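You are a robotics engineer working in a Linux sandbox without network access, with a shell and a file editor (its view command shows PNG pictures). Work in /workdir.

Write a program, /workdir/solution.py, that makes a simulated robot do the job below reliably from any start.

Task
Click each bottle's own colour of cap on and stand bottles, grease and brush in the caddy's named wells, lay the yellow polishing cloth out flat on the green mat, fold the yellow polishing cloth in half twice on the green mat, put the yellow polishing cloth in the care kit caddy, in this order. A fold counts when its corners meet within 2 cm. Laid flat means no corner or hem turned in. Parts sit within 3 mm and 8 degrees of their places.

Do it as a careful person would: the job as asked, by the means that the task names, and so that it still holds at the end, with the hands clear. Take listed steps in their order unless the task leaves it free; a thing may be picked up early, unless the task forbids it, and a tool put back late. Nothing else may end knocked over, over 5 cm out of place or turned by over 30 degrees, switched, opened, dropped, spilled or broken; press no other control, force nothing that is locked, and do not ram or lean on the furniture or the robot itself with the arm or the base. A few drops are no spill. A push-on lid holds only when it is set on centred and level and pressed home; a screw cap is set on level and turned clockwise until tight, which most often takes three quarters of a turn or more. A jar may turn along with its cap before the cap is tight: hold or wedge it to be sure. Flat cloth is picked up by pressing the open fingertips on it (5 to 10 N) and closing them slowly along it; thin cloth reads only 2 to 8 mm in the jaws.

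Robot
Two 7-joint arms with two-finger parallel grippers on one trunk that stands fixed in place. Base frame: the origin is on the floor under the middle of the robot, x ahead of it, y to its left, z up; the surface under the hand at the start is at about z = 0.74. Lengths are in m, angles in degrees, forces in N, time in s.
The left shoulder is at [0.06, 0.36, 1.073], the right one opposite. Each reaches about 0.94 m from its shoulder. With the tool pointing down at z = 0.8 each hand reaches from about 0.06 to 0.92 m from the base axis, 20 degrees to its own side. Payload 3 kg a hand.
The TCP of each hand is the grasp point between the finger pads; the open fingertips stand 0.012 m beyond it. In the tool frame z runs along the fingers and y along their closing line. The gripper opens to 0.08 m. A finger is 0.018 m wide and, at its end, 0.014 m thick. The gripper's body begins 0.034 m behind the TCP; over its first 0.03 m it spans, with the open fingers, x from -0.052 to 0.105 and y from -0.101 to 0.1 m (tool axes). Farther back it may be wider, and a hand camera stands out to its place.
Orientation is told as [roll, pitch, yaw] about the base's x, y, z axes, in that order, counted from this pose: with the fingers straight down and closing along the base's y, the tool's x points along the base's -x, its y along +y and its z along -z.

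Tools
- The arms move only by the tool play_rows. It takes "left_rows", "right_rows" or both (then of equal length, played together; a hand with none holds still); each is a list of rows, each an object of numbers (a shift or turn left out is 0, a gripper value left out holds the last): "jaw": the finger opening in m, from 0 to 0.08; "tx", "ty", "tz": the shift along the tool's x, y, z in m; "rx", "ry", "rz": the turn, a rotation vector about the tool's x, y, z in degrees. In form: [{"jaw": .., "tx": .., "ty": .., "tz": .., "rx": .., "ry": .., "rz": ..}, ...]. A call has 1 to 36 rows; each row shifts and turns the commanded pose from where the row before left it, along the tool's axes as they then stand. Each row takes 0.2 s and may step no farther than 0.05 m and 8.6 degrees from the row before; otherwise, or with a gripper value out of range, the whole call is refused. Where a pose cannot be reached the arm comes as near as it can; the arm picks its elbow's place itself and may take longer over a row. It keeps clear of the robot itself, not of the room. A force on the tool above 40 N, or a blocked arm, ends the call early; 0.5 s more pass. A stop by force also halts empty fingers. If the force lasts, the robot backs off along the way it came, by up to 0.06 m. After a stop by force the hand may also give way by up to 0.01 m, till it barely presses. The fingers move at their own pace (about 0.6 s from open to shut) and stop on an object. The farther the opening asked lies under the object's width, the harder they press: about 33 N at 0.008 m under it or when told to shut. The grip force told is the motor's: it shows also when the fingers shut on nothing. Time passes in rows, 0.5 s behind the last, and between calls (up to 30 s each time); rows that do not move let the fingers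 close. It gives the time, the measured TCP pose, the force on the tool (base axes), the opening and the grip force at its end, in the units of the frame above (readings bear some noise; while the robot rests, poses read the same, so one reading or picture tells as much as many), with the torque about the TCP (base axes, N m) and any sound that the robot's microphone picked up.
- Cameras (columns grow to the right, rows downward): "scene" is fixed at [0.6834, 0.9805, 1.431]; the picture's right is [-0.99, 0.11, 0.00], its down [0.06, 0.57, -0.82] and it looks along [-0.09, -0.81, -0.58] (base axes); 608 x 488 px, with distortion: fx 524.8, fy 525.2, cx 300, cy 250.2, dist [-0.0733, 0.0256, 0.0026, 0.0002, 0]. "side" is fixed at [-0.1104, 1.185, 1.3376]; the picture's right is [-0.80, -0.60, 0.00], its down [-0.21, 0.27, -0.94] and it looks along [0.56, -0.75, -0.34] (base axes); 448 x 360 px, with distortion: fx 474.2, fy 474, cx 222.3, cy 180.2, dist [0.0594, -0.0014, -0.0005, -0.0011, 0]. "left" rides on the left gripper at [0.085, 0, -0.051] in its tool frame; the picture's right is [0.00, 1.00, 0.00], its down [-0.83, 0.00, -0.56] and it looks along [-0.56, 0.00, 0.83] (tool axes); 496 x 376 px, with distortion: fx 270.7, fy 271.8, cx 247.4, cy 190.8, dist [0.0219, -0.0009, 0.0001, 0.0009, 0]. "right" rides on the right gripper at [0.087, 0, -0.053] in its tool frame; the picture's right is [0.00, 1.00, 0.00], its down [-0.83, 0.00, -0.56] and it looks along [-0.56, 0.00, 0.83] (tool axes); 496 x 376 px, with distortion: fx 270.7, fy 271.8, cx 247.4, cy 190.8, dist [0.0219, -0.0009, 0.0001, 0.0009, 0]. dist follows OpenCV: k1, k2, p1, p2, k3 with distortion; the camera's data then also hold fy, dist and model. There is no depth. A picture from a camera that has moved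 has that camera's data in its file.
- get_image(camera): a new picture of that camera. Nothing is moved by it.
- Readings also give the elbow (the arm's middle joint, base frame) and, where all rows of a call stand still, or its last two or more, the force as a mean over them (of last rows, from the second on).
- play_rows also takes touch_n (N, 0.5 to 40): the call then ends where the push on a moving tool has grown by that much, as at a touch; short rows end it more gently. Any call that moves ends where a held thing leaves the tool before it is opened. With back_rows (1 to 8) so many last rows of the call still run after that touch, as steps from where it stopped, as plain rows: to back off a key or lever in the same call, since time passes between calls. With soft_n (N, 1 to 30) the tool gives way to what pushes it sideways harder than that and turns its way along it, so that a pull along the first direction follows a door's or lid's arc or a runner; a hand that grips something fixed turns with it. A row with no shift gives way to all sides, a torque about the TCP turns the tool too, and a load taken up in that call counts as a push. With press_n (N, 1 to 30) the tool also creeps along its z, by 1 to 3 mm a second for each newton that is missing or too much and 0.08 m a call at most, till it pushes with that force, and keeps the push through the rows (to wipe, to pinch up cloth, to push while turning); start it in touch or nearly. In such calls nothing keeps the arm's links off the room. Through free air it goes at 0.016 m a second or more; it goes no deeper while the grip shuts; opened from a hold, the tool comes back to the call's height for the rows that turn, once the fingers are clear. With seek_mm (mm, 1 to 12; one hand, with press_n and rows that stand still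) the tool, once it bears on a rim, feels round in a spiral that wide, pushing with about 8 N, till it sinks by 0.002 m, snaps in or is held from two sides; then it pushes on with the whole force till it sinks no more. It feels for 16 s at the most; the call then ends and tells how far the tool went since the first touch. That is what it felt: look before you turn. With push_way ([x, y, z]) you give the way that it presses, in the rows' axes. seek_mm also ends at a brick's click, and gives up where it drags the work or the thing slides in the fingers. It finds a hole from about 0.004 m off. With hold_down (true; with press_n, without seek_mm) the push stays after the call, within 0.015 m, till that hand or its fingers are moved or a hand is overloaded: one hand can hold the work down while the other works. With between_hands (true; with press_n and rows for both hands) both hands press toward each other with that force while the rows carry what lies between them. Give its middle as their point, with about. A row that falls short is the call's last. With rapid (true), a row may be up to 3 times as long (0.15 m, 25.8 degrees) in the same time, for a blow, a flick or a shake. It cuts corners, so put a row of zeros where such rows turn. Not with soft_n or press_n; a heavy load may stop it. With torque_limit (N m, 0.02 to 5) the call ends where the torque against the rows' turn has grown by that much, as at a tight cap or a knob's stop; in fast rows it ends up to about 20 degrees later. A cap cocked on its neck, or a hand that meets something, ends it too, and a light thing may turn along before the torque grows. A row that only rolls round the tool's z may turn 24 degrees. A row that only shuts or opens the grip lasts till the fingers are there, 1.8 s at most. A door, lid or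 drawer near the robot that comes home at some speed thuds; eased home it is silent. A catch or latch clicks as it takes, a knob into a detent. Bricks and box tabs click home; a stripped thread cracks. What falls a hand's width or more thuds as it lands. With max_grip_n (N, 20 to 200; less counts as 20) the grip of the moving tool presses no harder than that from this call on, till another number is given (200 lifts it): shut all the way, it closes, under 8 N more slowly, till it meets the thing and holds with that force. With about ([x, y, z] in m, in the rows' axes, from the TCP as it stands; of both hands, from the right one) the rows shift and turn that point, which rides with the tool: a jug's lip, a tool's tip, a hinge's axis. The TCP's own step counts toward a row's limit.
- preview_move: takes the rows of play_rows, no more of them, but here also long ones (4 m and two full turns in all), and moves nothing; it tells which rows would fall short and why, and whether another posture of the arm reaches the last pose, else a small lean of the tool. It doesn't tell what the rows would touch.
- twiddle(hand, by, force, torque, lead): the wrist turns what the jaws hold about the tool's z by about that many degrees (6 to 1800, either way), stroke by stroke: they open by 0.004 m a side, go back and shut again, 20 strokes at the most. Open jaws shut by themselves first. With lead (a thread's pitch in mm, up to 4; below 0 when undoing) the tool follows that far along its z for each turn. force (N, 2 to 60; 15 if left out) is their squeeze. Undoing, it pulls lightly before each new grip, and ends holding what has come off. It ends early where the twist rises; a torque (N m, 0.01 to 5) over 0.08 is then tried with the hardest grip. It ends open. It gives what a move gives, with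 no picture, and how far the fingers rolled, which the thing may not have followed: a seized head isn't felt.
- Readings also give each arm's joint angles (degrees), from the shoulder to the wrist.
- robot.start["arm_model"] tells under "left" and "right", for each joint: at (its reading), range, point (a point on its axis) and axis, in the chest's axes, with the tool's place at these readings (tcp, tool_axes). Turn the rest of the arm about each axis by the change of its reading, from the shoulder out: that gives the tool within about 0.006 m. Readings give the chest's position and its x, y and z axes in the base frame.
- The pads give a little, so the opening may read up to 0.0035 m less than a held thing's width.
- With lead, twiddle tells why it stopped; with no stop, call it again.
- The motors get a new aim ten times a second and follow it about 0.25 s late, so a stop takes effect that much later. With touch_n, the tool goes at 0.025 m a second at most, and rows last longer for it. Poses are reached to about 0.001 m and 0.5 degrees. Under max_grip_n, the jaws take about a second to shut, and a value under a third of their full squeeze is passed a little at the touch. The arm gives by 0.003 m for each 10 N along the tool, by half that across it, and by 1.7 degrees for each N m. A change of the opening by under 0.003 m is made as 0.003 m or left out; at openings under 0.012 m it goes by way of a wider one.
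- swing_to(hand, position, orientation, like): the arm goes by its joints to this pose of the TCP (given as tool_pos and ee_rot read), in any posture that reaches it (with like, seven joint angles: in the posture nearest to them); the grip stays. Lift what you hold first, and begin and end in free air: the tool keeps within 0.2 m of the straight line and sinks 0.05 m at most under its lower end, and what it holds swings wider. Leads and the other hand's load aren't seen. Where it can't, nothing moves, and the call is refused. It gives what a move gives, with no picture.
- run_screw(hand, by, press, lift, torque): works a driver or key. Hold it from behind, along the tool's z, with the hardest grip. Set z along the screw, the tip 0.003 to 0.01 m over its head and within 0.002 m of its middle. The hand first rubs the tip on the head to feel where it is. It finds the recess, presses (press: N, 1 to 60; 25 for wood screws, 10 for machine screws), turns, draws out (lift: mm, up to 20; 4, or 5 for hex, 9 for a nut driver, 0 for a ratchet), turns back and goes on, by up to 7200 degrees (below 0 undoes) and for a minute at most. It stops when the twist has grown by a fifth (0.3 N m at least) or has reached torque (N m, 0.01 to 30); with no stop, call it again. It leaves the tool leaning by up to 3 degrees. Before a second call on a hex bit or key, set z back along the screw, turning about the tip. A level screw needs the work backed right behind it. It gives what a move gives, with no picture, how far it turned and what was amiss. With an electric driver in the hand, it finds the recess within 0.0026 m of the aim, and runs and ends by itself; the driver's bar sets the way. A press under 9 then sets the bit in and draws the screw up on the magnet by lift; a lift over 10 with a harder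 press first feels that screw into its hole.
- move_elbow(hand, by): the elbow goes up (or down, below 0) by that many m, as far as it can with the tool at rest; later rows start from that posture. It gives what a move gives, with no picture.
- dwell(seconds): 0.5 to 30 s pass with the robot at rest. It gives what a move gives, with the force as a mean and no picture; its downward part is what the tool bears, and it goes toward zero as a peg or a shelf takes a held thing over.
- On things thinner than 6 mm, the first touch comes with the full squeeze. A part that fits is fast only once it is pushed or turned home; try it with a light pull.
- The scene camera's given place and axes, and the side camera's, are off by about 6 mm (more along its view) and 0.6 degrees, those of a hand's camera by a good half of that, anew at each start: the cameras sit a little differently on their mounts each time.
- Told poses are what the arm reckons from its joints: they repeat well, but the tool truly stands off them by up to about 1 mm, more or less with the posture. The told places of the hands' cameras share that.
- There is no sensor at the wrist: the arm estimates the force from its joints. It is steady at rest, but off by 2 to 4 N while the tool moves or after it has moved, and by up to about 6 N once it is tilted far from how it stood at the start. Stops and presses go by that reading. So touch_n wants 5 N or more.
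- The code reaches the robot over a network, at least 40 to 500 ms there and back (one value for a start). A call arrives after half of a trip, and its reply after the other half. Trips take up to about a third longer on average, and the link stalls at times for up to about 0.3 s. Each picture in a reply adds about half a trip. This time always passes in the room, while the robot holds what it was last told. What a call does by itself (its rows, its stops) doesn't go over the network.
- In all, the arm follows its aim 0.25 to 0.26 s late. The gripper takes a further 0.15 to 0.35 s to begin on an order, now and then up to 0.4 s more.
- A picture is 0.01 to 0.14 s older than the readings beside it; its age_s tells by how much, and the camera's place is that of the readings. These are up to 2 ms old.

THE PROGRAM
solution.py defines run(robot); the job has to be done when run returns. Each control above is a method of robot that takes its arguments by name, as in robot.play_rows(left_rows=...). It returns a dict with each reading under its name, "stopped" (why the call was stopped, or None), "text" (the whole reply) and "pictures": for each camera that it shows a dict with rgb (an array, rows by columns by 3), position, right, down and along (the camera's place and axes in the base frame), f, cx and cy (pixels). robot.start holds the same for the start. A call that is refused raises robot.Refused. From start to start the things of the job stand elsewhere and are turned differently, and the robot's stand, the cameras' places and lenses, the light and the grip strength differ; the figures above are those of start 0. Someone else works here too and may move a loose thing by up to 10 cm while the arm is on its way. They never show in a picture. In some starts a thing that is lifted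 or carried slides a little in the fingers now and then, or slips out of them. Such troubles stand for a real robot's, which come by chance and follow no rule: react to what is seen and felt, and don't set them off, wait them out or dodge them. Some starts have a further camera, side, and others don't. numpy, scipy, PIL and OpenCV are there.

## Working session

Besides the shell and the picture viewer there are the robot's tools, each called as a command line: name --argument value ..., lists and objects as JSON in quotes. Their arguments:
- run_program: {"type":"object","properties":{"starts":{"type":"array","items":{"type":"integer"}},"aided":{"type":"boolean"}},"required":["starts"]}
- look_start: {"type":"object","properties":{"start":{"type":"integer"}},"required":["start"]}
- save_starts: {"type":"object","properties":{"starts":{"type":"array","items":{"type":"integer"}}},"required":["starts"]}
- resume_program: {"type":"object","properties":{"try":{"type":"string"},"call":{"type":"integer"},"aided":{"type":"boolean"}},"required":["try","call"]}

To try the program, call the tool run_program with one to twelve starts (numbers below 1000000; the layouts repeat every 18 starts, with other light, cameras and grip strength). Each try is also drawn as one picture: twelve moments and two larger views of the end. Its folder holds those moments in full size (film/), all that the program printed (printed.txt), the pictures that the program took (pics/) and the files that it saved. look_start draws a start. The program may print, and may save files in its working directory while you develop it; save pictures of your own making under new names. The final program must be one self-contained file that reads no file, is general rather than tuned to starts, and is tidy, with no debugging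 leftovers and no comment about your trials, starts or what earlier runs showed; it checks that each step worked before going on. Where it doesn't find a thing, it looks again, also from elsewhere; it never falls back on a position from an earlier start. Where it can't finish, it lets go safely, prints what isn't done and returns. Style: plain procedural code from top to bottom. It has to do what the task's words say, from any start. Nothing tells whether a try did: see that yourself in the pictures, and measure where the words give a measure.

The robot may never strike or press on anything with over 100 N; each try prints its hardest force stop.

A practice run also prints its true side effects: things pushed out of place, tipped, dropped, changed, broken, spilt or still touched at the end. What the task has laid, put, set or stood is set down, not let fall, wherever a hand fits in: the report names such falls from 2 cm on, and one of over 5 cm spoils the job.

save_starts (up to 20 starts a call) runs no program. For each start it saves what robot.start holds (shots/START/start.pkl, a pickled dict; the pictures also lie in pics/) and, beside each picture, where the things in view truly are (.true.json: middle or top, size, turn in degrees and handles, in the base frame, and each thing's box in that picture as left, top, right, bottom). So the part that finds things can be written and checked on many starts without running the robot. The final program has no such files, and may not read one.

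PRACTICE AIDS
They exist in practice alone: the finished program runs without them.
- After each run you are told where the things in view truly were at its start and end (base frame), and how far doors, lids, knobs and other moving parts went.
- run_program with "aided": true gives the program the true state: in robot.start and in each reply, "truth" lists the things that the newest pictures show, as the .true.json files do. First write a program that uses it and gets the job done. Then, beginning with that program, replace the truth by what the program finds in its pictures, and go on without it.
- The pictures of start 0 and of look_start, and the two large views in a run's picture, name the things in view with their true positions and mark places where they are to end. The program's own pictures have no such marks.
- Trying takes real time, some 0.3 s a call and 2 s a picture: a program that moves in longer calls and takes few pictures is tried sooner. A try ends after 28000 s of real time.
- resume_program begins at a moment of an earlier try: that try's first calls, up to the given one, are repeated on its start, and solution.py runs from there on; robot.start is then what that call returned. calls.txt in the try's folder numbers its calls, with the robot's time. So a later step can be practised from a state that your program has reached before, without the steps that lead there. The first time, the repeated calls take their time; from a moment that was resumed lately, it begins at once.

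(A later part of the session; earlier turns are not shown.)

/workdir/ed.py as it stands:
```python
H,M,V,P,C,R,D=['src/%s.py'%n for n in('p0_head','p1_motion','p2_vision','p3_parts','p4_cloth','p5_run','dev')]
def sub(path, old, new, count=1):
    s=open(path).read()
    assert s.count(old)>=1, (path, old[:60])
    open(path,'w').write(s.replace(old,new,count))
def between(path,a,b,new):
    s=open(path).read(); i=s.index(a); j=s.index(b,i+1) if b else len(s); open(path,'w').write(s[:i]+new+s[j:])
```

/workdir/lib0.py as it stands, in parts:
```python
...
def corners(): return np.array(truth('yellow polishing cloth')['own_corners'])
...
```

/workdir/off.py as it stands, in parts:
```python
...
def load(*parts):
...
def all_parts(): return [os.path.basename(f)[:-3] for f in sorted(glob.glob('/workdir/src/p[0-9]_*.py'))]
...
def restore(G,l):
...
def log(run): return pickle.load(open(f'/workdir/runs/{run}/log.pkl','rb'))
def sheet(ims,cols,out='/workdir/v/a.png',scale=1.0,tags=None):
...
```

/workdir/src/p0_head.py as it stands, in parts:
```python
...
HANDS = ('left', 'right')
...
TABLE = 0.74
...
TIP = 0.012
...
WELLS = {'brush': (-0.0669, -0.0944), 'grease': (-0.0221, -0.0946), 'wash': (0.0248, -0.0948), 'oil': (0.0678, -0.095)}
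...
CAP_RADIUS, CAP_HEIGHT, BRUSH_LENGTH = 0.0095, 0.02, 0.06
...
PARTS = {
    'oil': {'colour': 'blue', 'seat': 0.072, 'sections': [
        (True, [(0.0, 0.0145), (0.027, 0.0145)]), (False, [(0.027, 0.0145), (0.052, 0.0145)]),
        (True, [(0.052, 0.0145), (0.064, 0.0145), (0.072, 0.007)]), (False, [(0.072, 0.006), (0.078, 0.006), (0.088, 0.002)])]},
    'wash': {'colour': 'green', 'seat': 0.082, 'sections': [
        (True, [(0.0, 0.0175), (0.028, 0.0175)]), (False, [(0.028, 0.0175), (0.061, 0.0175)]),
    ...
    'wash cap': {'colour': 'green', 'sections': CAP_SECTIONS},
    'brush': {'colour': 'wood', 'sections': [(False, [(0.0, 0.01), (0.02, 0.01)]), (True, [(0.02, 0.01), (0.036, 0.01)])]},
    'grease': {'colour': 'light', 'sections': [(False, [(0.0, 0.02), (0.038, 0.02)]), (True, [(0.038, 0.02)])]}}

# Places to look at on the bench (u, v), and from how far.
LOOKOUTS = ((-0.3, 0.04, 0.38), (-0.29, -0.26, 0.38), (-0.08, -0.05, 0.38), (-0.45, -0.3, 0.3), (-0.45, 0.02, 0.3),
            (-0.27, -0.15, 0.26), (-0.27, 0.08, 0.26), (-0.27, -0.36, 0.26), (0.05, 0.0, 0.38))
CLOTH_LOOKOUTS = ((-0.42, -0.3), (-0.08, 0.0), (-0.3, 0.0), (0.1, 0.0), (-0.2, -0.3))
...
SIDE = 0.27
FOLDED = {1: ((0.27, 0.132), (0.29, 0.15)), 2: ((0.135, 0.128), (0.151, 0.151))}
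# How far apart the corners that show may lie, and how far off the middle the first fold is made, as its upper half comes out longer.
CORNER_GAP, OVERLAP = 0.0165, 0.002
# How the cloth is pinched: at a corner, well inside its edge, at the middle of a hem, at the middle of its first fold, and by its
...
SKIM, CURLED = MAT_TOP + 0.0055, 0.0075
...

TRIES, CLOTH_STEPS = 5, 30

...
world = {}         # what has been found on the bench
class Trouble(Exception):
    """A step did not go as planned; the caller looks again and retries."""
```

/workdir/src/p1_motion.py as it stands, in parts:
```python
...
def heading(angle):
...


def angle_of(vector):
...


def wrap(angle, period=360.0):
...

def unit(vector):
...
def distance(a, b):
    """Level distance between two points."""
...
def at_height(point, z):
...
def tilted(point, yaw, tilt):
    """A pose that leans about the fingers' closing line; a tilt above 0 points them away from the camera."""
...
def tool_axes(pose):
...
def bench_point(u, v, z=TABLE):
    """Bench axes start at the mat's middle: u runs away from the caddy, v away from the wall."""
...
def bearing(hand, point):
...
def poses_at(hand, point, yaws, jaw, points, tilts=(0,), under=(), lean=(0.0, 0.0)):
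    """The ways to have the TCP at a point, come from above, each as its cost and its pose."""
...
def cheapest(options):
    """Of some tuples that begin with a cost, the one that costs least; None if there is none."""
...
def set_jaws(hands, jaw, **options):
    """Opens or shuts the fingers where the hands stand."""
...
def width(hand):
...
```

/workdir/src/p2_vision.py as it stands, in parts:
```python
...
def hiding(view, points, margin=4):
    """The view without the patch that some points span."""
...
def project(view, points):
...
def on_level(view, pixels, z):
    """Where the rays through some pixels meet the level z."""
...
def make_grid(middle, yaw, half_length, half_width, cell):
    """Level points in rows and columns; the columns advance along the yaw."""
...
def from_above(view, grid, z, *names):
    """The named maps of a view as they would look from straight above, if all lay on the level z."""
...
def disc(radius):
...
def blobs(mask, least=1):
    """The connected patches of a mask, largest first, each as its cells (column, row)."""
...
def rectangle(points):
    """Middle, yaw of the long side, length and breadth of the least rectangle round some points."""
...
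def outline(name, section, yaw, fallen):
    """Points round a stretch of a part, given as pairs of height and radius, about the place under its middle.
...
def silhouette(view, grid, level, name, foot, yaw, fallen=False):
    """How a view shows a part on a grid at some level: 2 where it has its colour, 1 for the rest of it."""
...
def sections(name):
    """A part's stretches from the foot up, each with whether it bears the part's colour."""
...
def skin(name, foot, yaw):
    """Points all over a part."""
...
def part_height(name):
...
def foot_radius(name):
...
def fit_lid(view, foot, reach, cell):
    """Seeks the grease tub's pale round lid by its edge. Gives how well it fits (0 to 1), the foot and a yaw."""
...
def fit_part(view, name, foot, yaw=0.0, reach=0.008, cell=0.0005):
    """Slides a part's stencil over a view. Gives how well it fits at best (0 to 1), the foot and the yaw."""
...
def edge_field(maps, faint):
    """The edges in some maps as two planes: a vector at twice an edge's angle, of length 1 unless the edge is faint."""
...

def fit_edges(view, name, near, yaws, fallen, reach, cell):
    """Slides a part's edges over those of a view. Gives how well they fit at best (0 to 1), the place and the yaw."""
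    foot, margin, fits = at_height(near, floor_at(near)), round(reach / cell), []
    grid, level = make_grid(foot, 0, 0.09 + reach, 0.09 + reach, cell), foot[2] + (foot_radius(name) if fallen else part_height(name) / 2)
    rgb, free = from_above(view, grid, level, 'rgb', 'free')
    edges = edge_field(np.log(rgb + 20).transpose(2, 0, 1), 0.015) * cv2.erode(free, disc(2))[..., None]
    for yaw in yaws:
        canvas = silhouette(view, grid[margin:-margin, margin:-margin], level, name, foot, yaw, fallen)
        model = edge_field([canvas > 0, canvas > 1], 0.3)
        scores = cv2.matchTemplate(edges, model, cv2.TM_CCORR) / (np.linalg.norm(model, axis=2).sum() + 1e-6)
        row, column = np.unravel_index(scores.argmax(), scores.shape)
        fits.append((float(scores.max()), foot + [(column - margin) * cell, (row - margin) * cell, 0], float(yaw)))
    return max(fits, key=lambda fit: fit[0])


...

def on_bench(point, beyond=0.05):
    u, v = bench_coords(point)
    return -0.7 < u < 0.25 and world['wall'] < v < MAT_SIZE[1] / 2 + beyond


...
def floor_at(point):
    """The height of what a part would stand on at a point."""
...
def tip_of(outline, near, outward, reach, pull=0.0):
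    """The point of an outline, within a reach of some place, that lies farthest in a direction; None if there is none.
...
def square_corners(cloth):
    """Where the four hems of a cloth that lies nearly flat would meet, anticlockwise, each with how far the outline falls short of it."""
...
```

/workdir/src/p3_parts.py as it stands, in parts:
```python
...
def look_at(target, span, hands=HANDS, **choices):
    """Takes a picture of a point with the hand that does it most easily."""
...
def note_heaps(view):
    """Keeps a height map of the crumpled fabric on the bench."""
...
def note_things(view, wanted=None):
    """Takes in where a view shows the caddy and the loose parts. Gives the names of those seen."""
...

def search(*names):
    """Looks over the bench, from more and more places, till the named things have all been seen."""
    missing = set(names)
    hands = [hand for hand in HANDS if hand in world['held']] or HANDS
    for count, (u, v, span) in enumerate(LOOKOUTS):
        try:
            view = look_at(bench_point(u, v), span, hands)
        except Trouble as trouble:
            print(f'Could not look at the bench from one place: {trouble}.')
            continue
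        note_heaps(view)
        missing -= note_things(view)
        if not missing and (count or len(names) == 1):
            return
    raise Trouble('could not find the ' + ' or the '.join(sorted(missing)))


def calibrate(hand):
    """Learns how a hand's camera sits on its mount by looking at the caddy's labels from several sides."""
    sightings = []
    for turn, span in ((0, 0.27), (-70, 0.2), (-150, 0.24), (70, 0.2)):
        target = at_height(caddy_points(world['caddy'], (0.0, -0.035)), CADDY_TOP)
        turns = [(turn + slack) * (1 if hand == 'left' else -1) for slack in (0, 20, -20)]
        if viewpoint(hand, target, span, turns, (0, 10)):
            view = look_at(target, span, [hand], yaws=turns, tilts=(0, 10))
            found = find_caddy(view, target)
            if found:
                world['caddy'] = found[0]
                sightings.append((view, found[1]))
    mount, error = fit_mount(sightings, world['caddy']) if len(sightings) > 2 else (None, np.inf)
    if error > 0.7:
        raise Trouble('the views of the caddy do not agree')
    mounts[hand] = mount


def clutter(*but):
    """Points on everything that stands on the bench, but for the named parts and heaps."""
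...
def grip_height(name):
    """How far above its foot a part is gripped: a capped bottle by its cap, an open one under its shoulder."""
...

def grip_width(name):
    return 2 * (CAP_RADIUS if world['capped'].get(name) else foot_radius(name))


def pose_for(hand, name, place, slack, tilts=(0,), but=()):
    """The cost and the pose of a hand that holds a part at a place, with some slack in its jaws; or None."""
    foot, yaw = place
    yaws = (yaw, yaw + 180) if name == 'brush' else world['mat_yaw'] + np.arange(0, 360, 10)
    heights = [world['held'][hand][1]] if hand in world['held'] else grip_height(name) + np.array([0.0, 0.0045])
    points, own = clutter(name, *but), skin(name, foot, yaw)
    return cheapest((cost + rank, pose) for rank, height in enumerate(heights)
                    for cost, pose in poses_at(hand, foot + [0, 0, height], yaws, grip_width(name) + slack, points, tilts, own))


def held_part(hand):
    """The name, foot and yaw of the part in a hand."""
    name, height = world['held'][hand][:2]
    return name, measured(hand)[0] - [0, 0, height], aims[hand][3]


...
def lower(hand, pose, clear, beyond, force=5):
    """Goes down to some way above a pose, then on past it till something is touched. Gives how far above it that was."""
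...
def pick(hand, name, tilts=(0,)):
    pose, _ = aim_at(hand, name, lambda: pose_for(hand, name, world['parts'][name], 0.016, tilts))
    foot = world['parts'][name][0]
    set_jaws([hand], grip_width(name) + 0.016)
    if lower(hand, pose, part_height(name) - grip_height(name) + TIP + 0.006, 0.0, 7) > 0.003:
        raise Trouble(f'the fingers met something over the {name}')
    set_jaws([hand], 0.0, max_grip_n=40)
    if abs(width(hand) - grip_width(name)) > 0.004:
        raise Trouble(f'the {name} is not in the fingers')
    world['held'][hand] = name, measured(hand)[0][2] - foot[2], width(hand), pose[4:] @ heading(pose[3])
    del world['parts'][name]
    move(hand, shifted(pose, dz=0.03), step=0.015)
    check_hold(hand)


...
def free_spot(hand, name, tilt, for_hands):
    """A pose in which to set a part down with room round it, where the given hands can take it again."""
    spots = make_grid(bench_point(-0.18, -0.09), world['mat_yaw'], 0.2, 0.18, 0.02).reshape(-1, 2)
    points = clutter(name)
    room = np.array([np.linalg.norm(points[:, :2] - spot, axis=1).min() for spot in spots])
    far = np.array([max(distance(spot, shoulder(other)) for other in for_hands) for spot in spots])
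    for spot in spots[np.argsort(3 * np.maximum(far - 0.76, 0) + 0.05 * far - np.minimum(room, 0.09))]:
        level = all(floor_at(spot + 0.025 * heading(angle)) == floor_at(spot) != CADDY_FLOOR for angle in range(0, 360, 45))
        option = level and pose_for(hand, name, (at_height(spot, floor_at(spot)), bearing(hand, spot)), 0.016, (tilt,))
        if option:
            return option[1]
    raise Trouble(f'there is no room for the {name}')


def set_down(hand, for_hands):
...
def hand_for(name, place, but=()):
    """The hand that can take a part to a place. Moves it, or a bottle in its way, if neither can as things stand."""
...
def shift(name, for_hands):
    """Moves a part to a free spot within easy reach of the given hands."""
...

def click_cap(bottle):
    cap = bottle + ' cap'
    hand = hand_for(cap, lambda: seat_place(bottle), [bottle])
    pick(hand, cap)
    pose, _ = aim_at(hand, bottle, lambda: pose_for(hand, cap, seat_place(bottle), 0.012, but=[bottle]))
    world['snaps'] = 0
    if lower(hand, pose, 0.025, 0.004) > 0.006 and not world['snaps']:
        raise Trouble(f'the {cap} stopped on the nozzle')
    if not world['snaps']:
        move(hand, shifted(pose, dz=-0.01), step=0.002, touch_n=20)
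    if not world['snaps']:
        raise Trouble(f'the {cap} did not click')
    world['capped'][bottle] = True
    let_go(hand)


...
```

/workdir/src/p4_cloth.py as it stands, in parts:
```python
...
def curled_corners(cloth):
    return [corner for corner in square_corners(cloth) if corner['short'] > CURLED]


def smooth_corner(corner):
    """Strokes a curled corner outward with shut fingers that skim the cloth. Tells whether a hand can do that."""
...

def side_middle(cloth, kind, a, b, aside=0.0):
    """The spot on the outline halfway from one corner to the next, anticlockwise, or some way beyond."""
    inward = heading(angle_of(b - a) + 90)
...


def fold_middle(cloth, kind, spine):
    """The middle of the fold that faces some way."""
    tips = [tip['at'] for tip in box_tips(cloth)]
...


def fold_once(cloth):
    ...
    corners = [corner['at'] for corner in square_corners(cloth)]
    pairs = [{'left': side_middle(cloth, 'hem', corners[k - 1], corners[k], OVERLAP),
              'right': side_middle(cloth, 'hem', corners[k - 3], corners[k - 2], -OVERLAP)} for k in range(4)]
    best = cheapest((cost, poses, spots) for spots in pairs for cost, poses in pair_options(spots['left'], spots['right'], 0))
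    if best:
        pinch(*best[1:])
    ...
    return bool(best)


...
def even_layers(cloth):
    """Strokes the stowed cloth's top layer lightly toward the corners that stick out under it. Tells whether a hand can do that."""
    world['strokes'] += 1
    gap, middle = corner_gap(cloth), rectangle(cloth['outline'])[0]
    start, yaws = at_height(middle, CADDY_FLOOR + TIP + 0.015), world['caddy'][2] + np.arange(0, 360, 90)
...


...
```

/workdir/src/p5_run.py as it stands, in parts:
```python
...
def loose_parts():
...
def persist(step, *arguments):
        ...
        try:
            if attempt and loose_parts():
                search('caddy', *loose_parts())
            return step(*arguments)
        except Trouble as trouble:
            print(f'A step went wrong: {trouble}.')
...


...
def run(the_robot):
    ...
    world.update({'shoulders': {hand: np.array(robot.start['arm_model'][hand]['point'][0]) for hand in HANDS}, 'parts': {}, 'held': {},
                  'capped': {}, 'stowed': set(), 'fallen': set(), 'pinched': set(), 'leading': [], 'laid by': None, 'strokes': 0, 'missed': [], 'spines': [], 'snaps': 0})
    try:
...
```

View /workdir/v/a.png

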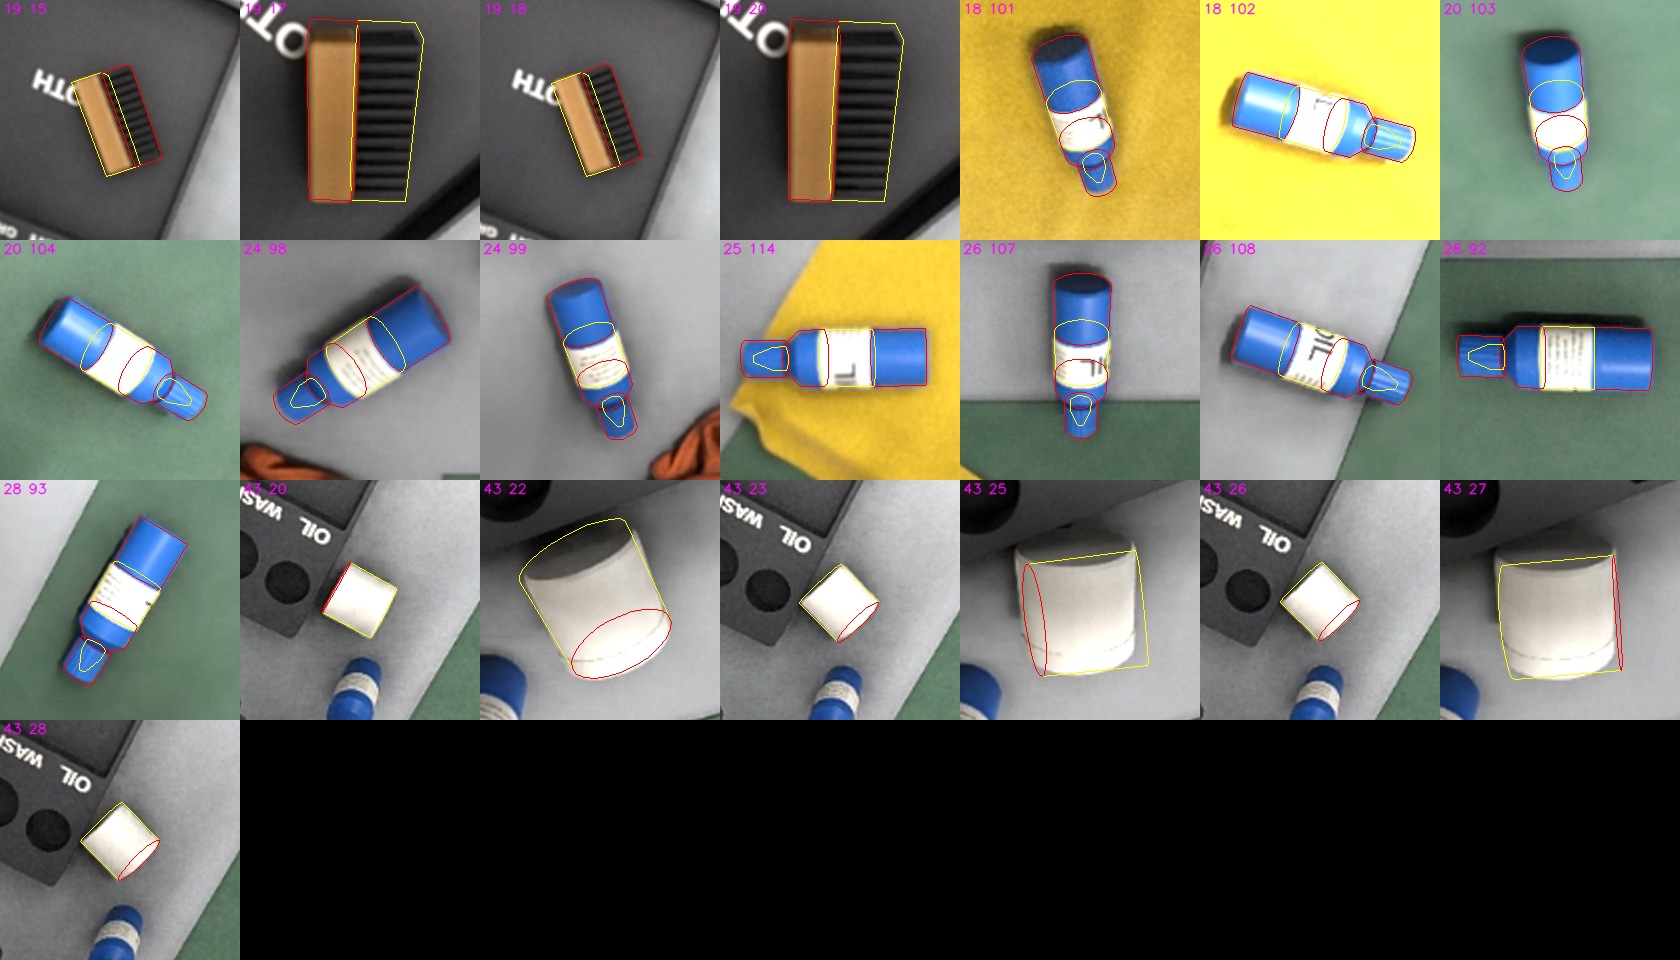

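```bash
cd /workdir && sed -n '/^def on_bench/,/^def find_cloth/p' src/p2_vision.py | head -20 && cat > e74.py <<'EOF'
from ed import *
between(V, "def fit_edges(", "def on_bench(", '''def fit_edges(views, name, near, yaws, fallen, reach, cell):
    """Slides a part's edges and colour over those of some views. Gives how well they fit at best (0 to 1), the place and the yaw."""
    foot, margin = at_height(near, floor_at(near)), round(reach / cell)
    grid, level = make_grid(foot, 0, 0.09 + reach, 0.09 + reach, cell), foot[2] + (foot_radius(name) if fallen else part_height(name) / 2)
    scores = np.zeros((len(yaws), 2 * margin + 1, 2 * margin + 1))
    for view in views:
        rgb, colour, free = from_above(view, grid, level, 'rgb', PARTS[name]['colour'], 'free')
        edges, free = edge_field(np.log(rgb + 20).transpose(2, 0, 1), 0.015), cv2.erode(free, disc(2))
        for score, yaw in zip(scores, yaws):
            canvas = silhouette(view, grid[margin:-margin, margin:-margin], level, name, foot, yaw, fallen)
            model, coloured = edge_field([canvas > 0, canvas > 1], 0.3), (canvas > (name != 'grease')).astype(np.float32)
            score += 0.8 * cv2.matchTemplate(edges * free[..., None], model, cv2.TM_CCORR) / (np.linalg.norm(model, axis=2).sum() + 1)
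            score += 0.2 * cv2.matchTemplate(colour * free, coloured, cv2.TM_CCORR) / (coloured.sum() + 1)
    turn, row, column = np.unravel_index(scores.argmax(), scores.shape)
    return scores.max() / len(views), foot + [(column - margin) * cell, (row - margin) * cell, 0], float(yaws[turn])


def fit_attitude(views, name, near, reach):
    """How well a part near some place fits some views, standing or fallen; its place and yaw, and whether it has fallen."""
    fits = []
    for fallen in (False, True):
        turns = fallen or name == 'brush'
        _, foot, yaw = fit_edges(views, name, near, np.arange(0, 360, 8) if turns else [0], fallen, reach, 0.002)
        fits.append((*fit_edges(views, name, foot, yaw + np.arange(-8, 9, 2) if turns else [0], fallen, 0.005, 0.001), fallen))
    return max(fits, key=lambda fit: fit[0])


def lid_yaw(views, foot, yaw):
    """The yaw toward the fallen grease tub's lid, going by whether the end that shows best has red print on it."""
    view, yaw = max(itertools.product(views, (yaw, yaw + 180)), key=lambda pair: unit(pair[0]['at'] - foot)[:2] @ heading(pair[1]))
    end = cv2.convexHull(project(view, foot + outline('grease', [(part_height('grease'), 0.014)], yaw, True)).astype(np.int32))
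    red, green, _ = cv2.GaussianBlur(view['rgb'], (0, 0), 1.0)[cv2.fillConvexPoly(np.zeros(view['free'].shape), end, 1.0) > 0].T
    redness = np.log((red + 10) / (green + 10))
    return yaw if len(red) and np.percentile(redness, 95) - np.median(redness) > 0.06 else yaw + 180


def view_middle(view):
    """The point of the bench in the middle of what a hand's camera sees past the fingers."""
    return on_level(view, [[view['lens'][0, 2], 0.35 * len(view['free'])]], TABLE)[0]


def part_guesses(view, name):
    """The places on the bench where a view may show a part, each with a yaw."""
    if name == 'grease':
        guesses = [fit_lid(view, at_height(view_middle(view), TABLE), 0.33, 0.002)[1:]]
    else:
        mask = cv2.morphologyEx((view[PARTS[name]['colour']] * view['free'] > 0.5).astype(np.uint8), cv2.MORPH_OPEN, disc(1))
        level = TABLE + 0.8 * PARTS[name].get('seat', part_height(name))
        boxes = [rectangle(on_level(view, pixels, level)) for pixels in blobs(mask, 25)]
        guesses = [(middle, yaw) for middle, yaw, length, _ in boxes if length < 0.13]
    return [(at_height(middle, floor_at(middle)), yaw) for middle, yaw in guesses if on_bench(middle)]


def find_part(view, name):
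    """The best fit of a part in a view; None if it isn't there. A fallen part is only sought where it was last seen."""
    if name in world['fallen']:
        foot, yaw = world['parts'][name]
        best = fit_edges([view], name, foot, yaw + np.arange(-16, 17, 2), True, 0.02, 0.001)
        return best if best[0] > 0.55 else None
    fits = [fit_part(view, name, foot, yaw, 0.02, 0.001) for foot, yaw in part_guesses(view, name)]
    fits = [fit_part(view, name, at_height(foot, floor_at(foot)), yaw, 0.003) for score, foot, yaw in fits if score > 0.4]
    best = max(fits, key=lambda fit: fit[0], default=None)
    if best and name == 'grease':
        expected = name in world['parts'] and distance(best[1], world['parts'][name][0]) < 0.015
        return best if best[0] > (0.72 if expected else 0.82) else None
    return best if best and best[0] > 0.55 else None


''')
sub(H, "'oil': {'colour': 'blue', 'seat': 0.072,", "'oil': {'colour': 'blue', 'seat': 0.072, 'waist': 0.056,")
sub(H, "'wash': {'colour': 'green', 'seat': 0.082,", "'wash': {'colour': 'green', 'seat': 0.082, 'waist': 0.066,")
between(H, "    'brush': {'colour'", "\n\n# Places to look", '''    'brush': {'colour': 'wood', 'waist': 0.029, 'sections': [
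        (False, [(0.0, 0.01), (0.02, 0.01)]), (True, [(0.02, 0.01), (0.036, 0.01)])]},
    'grease': {'colour': 'grey', 'waist': 0.027, 'sections': [
        (True, [(0.0, 0.02)]), (False, [(0.0, 0.02), (0.038, 0.02)]), (True, [(0.038, 0.02)])]}}
# A fallen part is laid with its top at this yaw off the left arm's bearing, taken at the first tilt and stood up at the second.
LYING_YAW, TAKING_TILT, STANDING_TILT = -160, -45, 33''')
sub(H, "TRIES, CLOTH_STEPS = 5, 30", "TRIES, CLOTH_STEPS = 6, 60")
between(P, "def search(*names):", "def calibrate(", '''def bench_views():
    """Views of the bench from more and more places."""
    for u, v, span in LOOKOUTS:
        try:
            view = look_at(bench_point(u, v), span, [hand for hand in HANDS if hand in world['held']] or HANDS)
        except Trouble as trouble:
            print(f'Could not look at the bench from one place: {trouble}.')
            continue
        note_heaps(view)
        yield view


def search(*names):
    """Looks over the bench till the named things have all been seen."""
    missing = set(names)
    for count, view in enumerate(bench_views()):
        missing -= note_things(view)
        if not missing and (count or len(names) == 1):
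            return
    raise Trouble('could not find the ' + ' or the '.join(sorted(missing)))


def without_others(view, name):
    for other, place in world['parts'].items():
        view = view if other == name else hiding(view, skin(other, *place), 1)
    return view


def has_fallen(name):
    """Seeks a part that may have been dropped or knocked over, and tells by two close views whether it lies on its side."""
    world['fallen'].discard(name)
    for view in bench_views():
        view = without_others(view, name)
        fits = [fit_attitude([view], name, near, 0.06) for near, _ in part_guesses(view, name)[:4]]
        score, foot, _, _ = max(fits, key=lambda fit: fit[0], default=(0, None, None, None))
        if score > 0.62:
            views = [without_others(look_at(foot + [0, 0, 0.02], 0.22, yaws=side * np.array([30, 60, 0]), tilts=(10, 0, 20, 30)), name) for side in (1, -1)]
            score, foot, yaw, fallen = fit_attitude(views, name, foot, 0.04)
        if score > 0.62:
            world['parts'][name] = foot, lid_yaw(views, foot, yaw) if fallen and name == 'grease' else yaw
            world['fallen'] |= {name} if fallen else set()
            return fallen
    return False


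''')
sub(P, '''def grip_width(name):
''', '''def fallen_grip(name, foot, yaw, tilt):
    """Where the TCP is when fingers at some tilt hold a fallen part by its waist."""
    waist = at_height(foot[:2] + (PARTS[name]['waist'] - part_height(name) / 2) * heading(yaw), foot[2] + max(foot_radius(name), 0.015))
    return waist - 0.006 * tool_axes(tilted(waist, yaw, tilt))[:, 2]


def grip_width(name):
    if name in world['fallen']:
        return BRUSH_LENGTH if name == 'brush' else 2 * foot_radius(name)
''')
between(P, "    yaws = (yaw, yaw + 180) if name == 'brush'", "def held_part(", '''    jaw, points, own = grip_width(name) + slack, clutter(name, *but), skin(name, foot, yaw)
    if name in world['fallen']:
        return cheapest(option for tilt in tilts for option in poses_at(hand, fallen_grip(name, foot, yaw, tilt), [yaw], jaw, points, [tilt], own))
    yaws = (yaw, yaw + 180) if name == 'brush' else world['mat_yaw'] + np.arange(0, 360, 10)
    heights = [world['held'][hand][1]] if hand in world['held'] else grip_height(name) + np.array([0.0, 0.0045])
    return cheapest((cost + rank, pose) for rank, height in enumerate(heights)
                    for cost, pose in poses_at(hand, foot + [0, 0, height], yaws, jaw, points, tilts, own))


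''')
sub(P, '''    foot = world['parts'][name][0]
    set_jaws([hand], grip_width(name) + 0.016)
    if lower(hand, pose, part_height(name) - grip_height(name) + TIP + 0.006, 0.0, 7) > 0.003:''', '''    foot, top = world['parts'][name][0], skin(name, *world['parts'][name])[:, 2].max()
    world['handled'] = name
    set_jaws([hand], grip_width(name) + 0.016)
    if lower(hand, pose, top - pose[2] + TIP + 0.008, 0.0, 7) > 0.003:''')
sub(P, '''        option = level and pose_for(hand, name, (at_height(spot, floor_at(spot)), bearing(hand, spot)), 0.016, (tilt,))
        if option:''', '''        place = at_height(spot, floor_at(spot)), bearing('left', spot) + LYING_YAW if name in world['fallen'] else bearing(hand, spot)
        option = level and pose_for(hand, name, place, 0.016, [tilt])
        if option and (name not in world['fallen'] or can_stand_up(name, place)):''')
sub(P, '''def click_cap(bottle):''', '''def can_stand_up(name, place):
    """Whether the left hand can take a fallen part at a place with its fingers leaning toward the part's foot."""
    return abs(wrap(place[1] - bearing('left', place[0]) - LYING_YAW)) < 35 and pose_for('left', name, place, 0.016, [TAKING_TILT])


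def stand_up(name):
    """Sees that a part stands. A fallen one is taken with leaning fingers; half a turn round them then brings it upright."""
    for _ in range(6):
        if not has_fallen(name):
            return
        if can_stand_up(name, world['parts'][name]):
            pick('left', name, [TAKING_TILT])
            world['fallen'].remove(name)
            world['held']['left'] = name, PARTS[name]['waist'] + 0.007, width('left'), STANDING_TILT
            set_down('left', ['left'])
        else:
            hand_for(name, lambda: world['parts'][name])
            shift(name, ['left'])
    raise Trouble(f'the {name} will not stand up')


def click_cap(bottle):''')
sub(R, '''            if attempt and loose_parts():
                search(''', '''            if attempt and loose_parts():
                for name in sorted(world['fallen'] | {world['handled']} & set(WELLS) - world['stowed']):
                    stand_up(name)
                search(''')
sub(R, "'fallen': set(),", "'fallen': set(), 'handled': None,")
# cloth
sub(H, "# How far apart the corners that show may lie, and how far off the middle the first fold is made, as its upper half comes out longer.\nCORNER_GAP, OVERLAP = 0.0165, 0.002", "# How far apart the corners that show may lie.\nCORNER_GAP = 0.0165")
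sub(H, "(0.29, 0.15)), 2: ((0.135, 0.128), (0.151, 0.151))}", "(0.288, 0.148)), 2: ((0.135, 0.128), (0.154, 0.151))}")
between(C, "def side_middle(", "def fold_middle(", '''def side_middle(cloth, kind, a, b):
    """The spot on the outline halfway from one corner to the next, anticlockwise."""
    inward = heading(angle_of(b - a) + 90)
    return {'kind': kind, 'at': tip_of(cloth['outline'], (a + b) / 2, -inward, 0.04, 2.0), 'inward': inward}


''')
between(C, "    pairs = [{'left': side_middle(", "    best = cheapest((cost, poses, spots)", '''    middles = [side_middle(cloth, 'hem', corners[k - 1], corners[k]) for k in range(4)]
    pairs = [{'left': middles[k], 'right': middles[k - 2]} for k in range(4)]
''')
sub(C, '''    return [corner for corner in square_corners(cloth) if corner['short'] > CURLED]''', '''    """The corners that may be turned in. One that has been stroked out may stay a little more curled."""
    return [corner for corner in square_corners(cloth) if corner['short'] > CURLED + 0.0015 * world['strokes']]''')
sub(C, '''    world['strokes'] += 1
    return world['strokes'] <= 2 and all(smooth_corner(corner) for corner in curled_corners(cloth))''', '''    corners = curled_corners(cloth)
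    world['strokes'] += 1
    return world['strokes'] <= 2 and all(map(smooth_corner, corners))''')
EOF
PYTHONPATH=. python3 e74.py
cat > t66.py <<'EOF'
# attitude fits on logged pictures
from off import *
import sys,random
G=load(*all_parts()); globals().update(G)
NM={'chain brush':'brush','grease tub':'grease','oil bottle':'oil','wash bottle':'wash'}
def draw(v,name,f,c):
    p=project(v,np.array(c)); R=60; z=2; M=np.array([[z,0,z*(R-p[0])],[0,z,z*(R-p[1])]]); im=cv2.warpAffine(np.clip(v['rgb']*1.2,0,255).astype(np.uint8),M,(2*R*z,)*2,flags=cv2.INTER_CUBIC)
    for i,(col,s) in enumerate(sections(name)):
        q=project(v,f[1]+outline(name,s,f[2],f[3]))@M[:,:2].T+M[:,2]; cv2.polylines(im,[cv2.convexHull(q.astype(np.int32))],True,(255,0,0) if col else (255,255,0),1)
    return im
def glob_fit(v,name):
    v=without_others(v,name); fits=[fit_attitude([v],name,near,0.06) for near,_ in part_guesses(v,name)[:4]]
    return max(fits,key=lambda f:f[0],default=(0,np.zeros(3),0,False))
ims=[];tags=[]
idx=[i for i in pickle.load(open('v/tipped.pkl','rb')) if i[2] in NM and not(i[0]=='072_start43' and i[1]>28)]; cache={}
for r,k,n,t in idx:
    L=cache.setdefault(r,None) or cache.__setitem__(r,log(r)) or cache[r]; v=restore(G,L[k]); T=[t for t in L[k]['truth'] if t['name']==n][0]; p=project(v,np.array(T['centre']))
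    if not(30<p[0]<466 and 30<p[1]<330): continue
    t0=time.time(); f=glob_fit(v,NM[n]); print(r,k,NM[n],'%.2f'%f[0],f[3],'off %.0f yaw %.0f'%(1000*distance(f[1],T['centre']),f[2]),'d %.2f'%np.linalg.norm(v['at']-T['centre']),'%.1fs'%(time.time()-t0))
if len(sys.argv)>1:
  S={}
  for r in sorted(os.listdir('runs')):
    if r[:3] in sys.argv[1:] and r!='072_start43':
        L=log(r)
        for k in random.sample(range(2,22),5):
            if L[k]['cam'] not in HANDS: continue
            v=restore(G,L[k])
            for T in L[k]['truth']:
                p=project(v,np.array(T.get('centre',[0,0,0])))
                if T['name'] in NM and T['tilt']<5 and 40<p[0]<456 and 40<p[1]<260 and T['foot_top_z'][0]<0.743:
                    f=glob_fit(v,NM[T['name']]); S.setdefault(T['name'],[]).append((f[0],f[3],distance(f[1],T['centre']),np.linalg.norm(v['at']-T['centre'])))
  for n,s in S.items(): print(n,len(s),' '.join('%.2f%s%s'%(a,'F'*int(b),'(%d)'%(1000*c) if c>0.008 else '') for a,b,c,d in sorted(s)))
EOF
python3 t66.py 072
```

```text
def on_bench(point, beyond=0.05):
    u, v = bench_coords(point)
    return -0.7 < u < 0.25 and world['wall'] < v < MAT_SIZE[1] / 2 + beyond


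def caddy_coords(points):
    caddy = world['caddy']
    return (np.asarray(points)[..., :2] - caddy[:2]) @ np.array([heading(caddy[2]), heading(caddy[2] + 90)]).T


def floor_at(point):
    """The height of what a part would stand on at a point."""
    if 'caddy' in world and (np.abs(caddy_coords(point)) < CADDY_SIZE / 2).all():
        return CADDY_FLOOR
    return MAT_TOP if (np.abs(bench_coords(point)) < MAT_SIZE / 2).all() else TABLE


# ---------------------------------------------------------------- finding the cloth

def find_cloth(view, level=CLOTH_LEVEL):
069_start19 15 brush 0.86 True off 1 yaw 266 d 0.37 0.4s
069_start19 17 brush 0.81 True off 2 yaw 266 d 0.20 0.4s
069_start19 18 brush 0.85 True off 1 yaw 266 d 0.37 0.4s
069_start19 20 brush 0.81 True off 2 yaw 266 d 0.20 0.8s
070_start18 101 oil 0.86 True off 4 yaw 62 d 0.30 0.6s
070_start18 102 oil 0.89 True off 3 yaw 62 d 0.30 0.6s
070_start20 103 oil 0.85 True off 3 yaw 52 d 0.31 0.6s
070_start20 104 oil 0.86 True off 4 yaw 52 d 0.30 0.6s
070_start24 98 oil 0.82 True off 3 yaw 346 d 0.29 0.6s
070_start24 99 oil 0.85 True off 3 yaw 346 d 0.30 0.6s
070_start25 114 oil 0.87 True off 3 yaw 262 d 0.28 0.6s
070_start26 107 oil 0.81 True off 2 yaw 44 d 0.30 0.6s
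070_start26 108 oil 0.82 True off 2 yaw 44 d 0.30 0.6s
070_start28 92 oil 0.86 True off 2 yaw 314 d 0.28 0.6s
070_start28 93 oil 0.88 True off 3 yaw 314 d 0.29 0.6s
072_start43 20 grease 0.93 True off 0 yaw 44 d 0.39 0.3s
072_start43 22 grease 0.62 True off 7 yaw 318 d 0.19 0.3s
072_start43 23 grease 0.85 True off 1 yaw 206 d 0.39 0.3s
072_start43 25 grease 0.70 True off 6 yaw 122 d 0.19 0.3s
072_start43 26 grease 0.87 True off 2 yaw 206 d 0.39 0.3s
072_start43 27 grease 0.68 True off 7 yaw 118 d 0.19 0.3s
072_start43 28 grease 0.85 True off 2 yaw 206 d 0.39 0.3s
grease tub 25 0.56F(121) 0.62F(26) 0.63 0.65 0.66F 0.72 0.73 0.75 0.76 0.77 0.80 0.80 0.82 0.82 0.82 0.83 0.83 0.86 0.87 0.87(8) 0.88 0.89 0.90 0.91 0.96
chain brush 21 0.66F(11) 0.67 0.71F 0.71F 0.74 0.76 0.78 0.78 0.79 0.79 0.80 0.81 0.82F 0.83F 0.83F 0.83F(9) 0.84F(8) 0.84 0.84 0.84 0.86F
oil bottle 10 0.58 0.63 0.76 0.76 0.80 0.83 0.83 0.84 0.87 0.87
wash bottle 11 0.61 0.66 0.79 0.80 0.81 0.83 0.85 0.85 0.85 0.86 0.87
```

```bash
cd /workdir && cat > t67.py <<'EOF'
from off import *
G=load(*all_parts()); globals().update(G)
L=log('072_start43'); ims=[]
for k,yaw in((22,50),(25,26),(27,26)):
    v=restore(G,L[k]); T=[t for t in L[k]['truth'] if 'grease' in t['name']][0]; foot=at_height(T['centre'],TABLE)
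    grid=make_grid(foot,0,0.05,0.05,0.001); rgb,free=from_above(v,grid,TABLE+0.02,'rgb','free'); e=edge_field(np.log(rgb+20).transpose(2,0,1),0.015)
    for y in (yaw,yaw+90):
        f=fit_edges([v],'grease',foot,y+np.arange(-8,9,2),True,0.008,0.001); print(k,y,f[0].round(2),f[2],(1000*(f[1]-foot)).round())
        c=silhouette(v,grid,TABLE+0.02,'grease',f[1],f[2],True); m=edge_field([c>0,c>1],0.3); ag=(m*e).sum(2)
        ims+=[rgb*1.2,np.dstack([128+127*e[...,0],128+127*e[...,1],255*np.linalg.norm(m,axis=2)]),np.dstack([np.clip(-ag,0,1)*400,np.clip(ag,0,1)*400,255*(1-free)])]
sheet(ims,6,scale=2.7)
EOF
python3 t67.py
```

```text
22 50 0.67 50.0 [1. 0. 0.]
22 140 0.61 138.0 [2. 7. 0.]
25 26 0.74 28.0 [-1. -2.  0.]
25 116 0.7 120.0 [4. 4. 0.]
27 26 0.74 30.0 [ 0. -1.  0.]
27 116 0.69 118.0 [6. 4. 0.]
```

View /workdir/v/a.png

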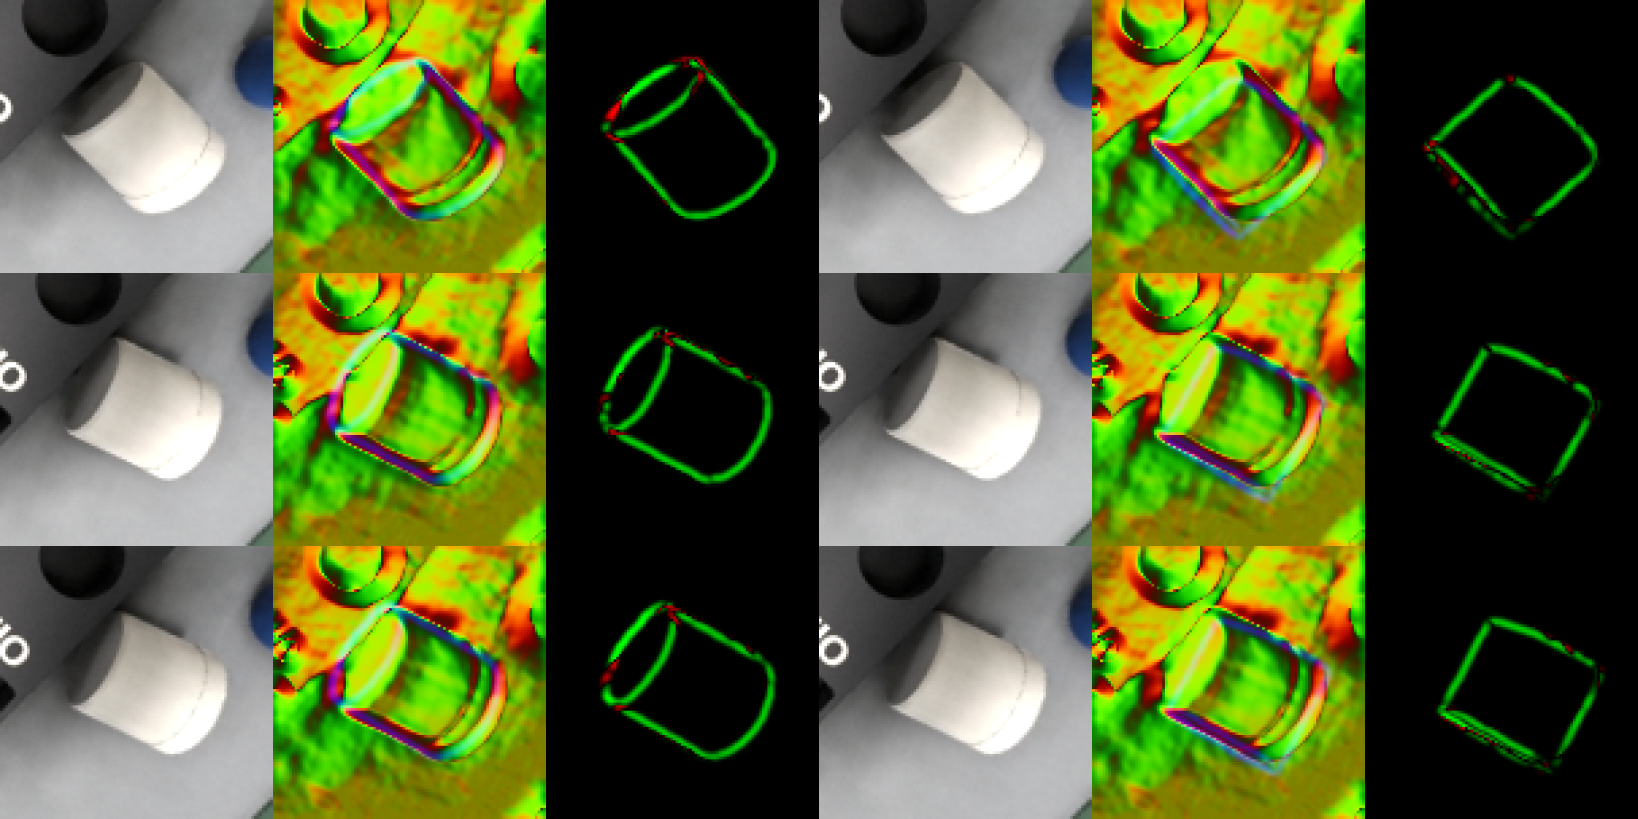

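```bash
cd /workdir && cat > e75.py <<'EOF'
from ed import *
between(V, "def fit_attitude(", "def lid_yaw(", '''def fit_attitude(views, name, near, reach):
    """How well a part near some place fits some views, standing or fallen; its place and yaw, and whether it has fallen."""
    fits, standing = [], np.arange(0, 180, 8) if name == 'brush' else [0]
    for fallen, yaws in [(False, standing)] + [(True, first + np.arange(0, 88, 8)) for first in range(0, 360, 90)]:
        _, foot, yaw = fit_edges(views, name, near, yaws, fallen, reach, 0.002)
        fits.append((*fit_edges(views, name, foot, yaw + np.arange(-8, 9, 2) if len(yaws) > 1 else yaws, fallen, 0.005, 0.001), fallen))
    return max(fits, key=lambda fit: fit[0])


''')
EOF
PYTHONPATH=. python3 e75.py; cat > t68.py <<'EOF'
# true against best wrong attitude, for variants of the edge measure
from off import *
import sys,random
from multiprocessing import Pool
cv2.setNumThreads(1)
G=load(*all_parts()); globals().update(G)
NM={'chain brush':'brush','grease tub':'grease','oil bottle':'oil','wash bottle':'wash'}
def mk(s,b,f):
    def edge_field(maps,faint):
        model=faint>0.1
        P=[p.astype(np.float32) for p in maps]
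        slopes=np.array([np.gradient(cv2.GaussianBlur(p,(0,0),s)-(0 if model or not b else cv2.GaussianBlur(p,(0,0),b))) for p in P])
        field=((slopes[:,1]+1j*slopes[:,0])**2).sum(0); field/=np.abs(field)+(faint if model else f)**2
        return np.dstack([field.real,field.imag]).astype(np.float32)
    return edge_field
VAR=[(1.2,0,0.015),(1.2,0,0.04),(0.8,0,0.03),(0.8,0,0.06),(0.8,3,0.03),(0.8,2,0.02)]
def case(a):
    r,ks,n=a; L=log(r); vs=[restore(G,L[k]) for k in ks]; name=NM[n]; T=[t for t in L[ks[0]]['truth'] if t['name']==n][0]; vs=[without_others(v,name) for v in vs]; out=[]
    for var in VAR:
        G['edge_field']=mk(*var); fits=[]; near=np.array(T['centre'])+[0.005,-0.007,0]
        for fallen,yaws in [(False,np.arange(0,180,8) if name=='brush' else [0])]+[(True,f+np.arange(0,88,8)) for f in range(0,360,90)]:
            _,foot,yaw=fit_edges(vs,name,near,yaws,fallen,0.03,0.002); fits.append((*fit_edges(vs,name,foot,yaw+np.arange(-8,9,2) if len(yaws)>1 else yaws,fallen,0.005,0.001),fallen))
        ok=[(not f[3]) if T['tilt']<30 else f[3] and abs(wrap(f[2]-T['yaw'],180))<20 for f in fits]
        g=max([f[0] for f,o in zip(fits,ok) if o] or [0]); out.append((g,g-max(f[0] for f,o in zip(fits,ok) if not o)))
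    return name,T['tilt']>30,out
C=[('072_start43',ks,'grease tub') for ks in([22],[25],[27],[20],[23],[23,25],[20,22])]+[('069_start19',ks,'chain brush') for ks in([15],[17],[15,17])]
random.seed(1)
for r in sorted(os.listdir('runs')):
    if r[:3]=='072' and r!='072_start43':
        L=log(r)
        for n in('chain brush','grease tub','oil bottle'):
            ks=[]
            for k in range(2,11):
                T=[t for t in L[k]['truth'] if t['name']==n]
                if T and L[k]['cam'] in HANDS:
                    v=restore(G,L[k]); p=project(v,np.array(T[0]['centre']))
                    if 50<p[0]<446 and 50<p[1]<250: ks.append(k)
            if len(ks)>1: C.append((r,random.sample(ks,2),n))
R=Pool(8).map(case,C)
for key in sorted({r[:2] for r in R}):
    A=np.array([r[2] for r in R if r[:2]==key]); print(key,len(A))
    for i,var in enumerate(VAR): print('   ',var,'score',np.percentile(A[:,i,0],[0,50]).round(2),'margin',np.sort(A[:,i,1])[:7].round(2))
EOF
nproc; python3 t68.py
```

```text
2
('brush', False) 10
    (1.2, 0, 0.015) score [0.49 0.67] margin [-0.14 -0.13  0.04  0.04  0.06  0.07  0.11]
    (1.2, 0, 0.04) score [0.42 0.61] margin [-0.1  -0.07  0.02  0.05  0.08  0.09  0.11]
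    (0.8, 0, 0.03) score [0.43 0.59] margin [-0.14 -0.14  0.02  0.02  0.05  0.09  0.09]
    (0.8, 0, 0.06) score [0.37 0.54] margin [-0.09 -0.09 -0.    0.04  0.05  0.08  0.1 ]
    (0.8, 3, 0.03) score [0.41 0.52] margin [-0.16 -0.14 -0.   -0.    0.01  0.04  0.07]
    (0.8, 2, 0.02) score [0.38 0.51] margin [-0.16 -0.13 -0.    0.02  0.02  0.07  0.07]
('brush', True) 3
    (1.2, 0, 0.015) score [0.82 0.82] margin [0.23 0.23 0.31]
    (1.2, 0, 0.04) score [0.76 0.77] margin [0.27 0.28 0.36]
    (0.8, 0, 0.03) score [0.75 0.77] margin [0.21 0.26 0.27]
    (0.8, 0, 0.06) score [0.68 0.71] margin [0.2  0.26 0.28]
    (0.8, 3, 0.03) score [0.61 0.61] margin [0.18 0.2  0.22]
    (0.8, 2, 0.02) score [0.6  0.62] margin [0.23 0.23 0.24]
('grease', False) 10
    (1.2, 0, 0.015) score [0.54 0.68] margin [-0.04  0.02  0.05  0.07  0.08  0.11  0.14]
    (1.2, 0, 0.04) score [0.5  0.63] margin [-0.02  0.03  0.04  0.08  0.1   0.1   0.15]
    (0.8, 0, 0.03) score [0.51 0.64] margin [-0.03  0.02  0.06  0.08  0.08  0.12  0.13]
    (0.8, 0, 0.06) score [0.46 0.59] margin [-0.01  0.03  0.05  0.08  0.09  0.13  0.14]
    (0.8, 3, 0.03) score [0.51 0.6 ] margin [0.06 0.06 0.09 0.09 0.11 0.14 0.16]
    (0.8, 2, 0.02) score [0.5  0.59] margin [0.03 0.07 0.09 0.11 0.13 0.13 0.14]
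('grease', True) 7
    (1.2, 0, 0.015) score [0.62 0.74] margin [-0.16 -0.14 -0.04  0.03  0.04  0.05  0.05]
    (1.2, 0, 0.04) score [0.55 0.69] margin [-0.2  -0.2  -0.07  0.05  0.06  0.1   0.1 ]
    (0.8, 0, 0.03) score [0.57 0.72] margin [-0.2  -0.2  -0.12  0.07  0.08  0.09  0.1 ]
    (0.8, 0, 0.06) score [0.51 0.66] margin [-0.24 -0.24 -0.12  0.08  0.1   0.13  0.14]
    (0.8, 3, 0.03) score [0.58 0.66] margin [-0.22 -0.18 -0.07  0.04  0.05  0.12  0.21]
    (0.8, 2, 0.02) score [0.57 0.65] margin [-0.24 -0.19 -0.06  0.01  0.03  0.12  0.23]
('oil', False) 1
    (1.2, 0, 0.015) score [0.75 0.75] margin [0.48]
    (1.2, 0, 0.04) score [0.71 0.71] margin [0.48]
    (0.8, 0, 0.03) score [0.73 0.73] margin [0.48]
    (0.8, 0, 0.06) score [0.68 0.68] margin [0.47]
    (0.8, 3, 0.03) score [0.65 0.65] margin [0.41]
    (0.8, 2, 0.02) score [0.65 0.65] margin [0.42]
```

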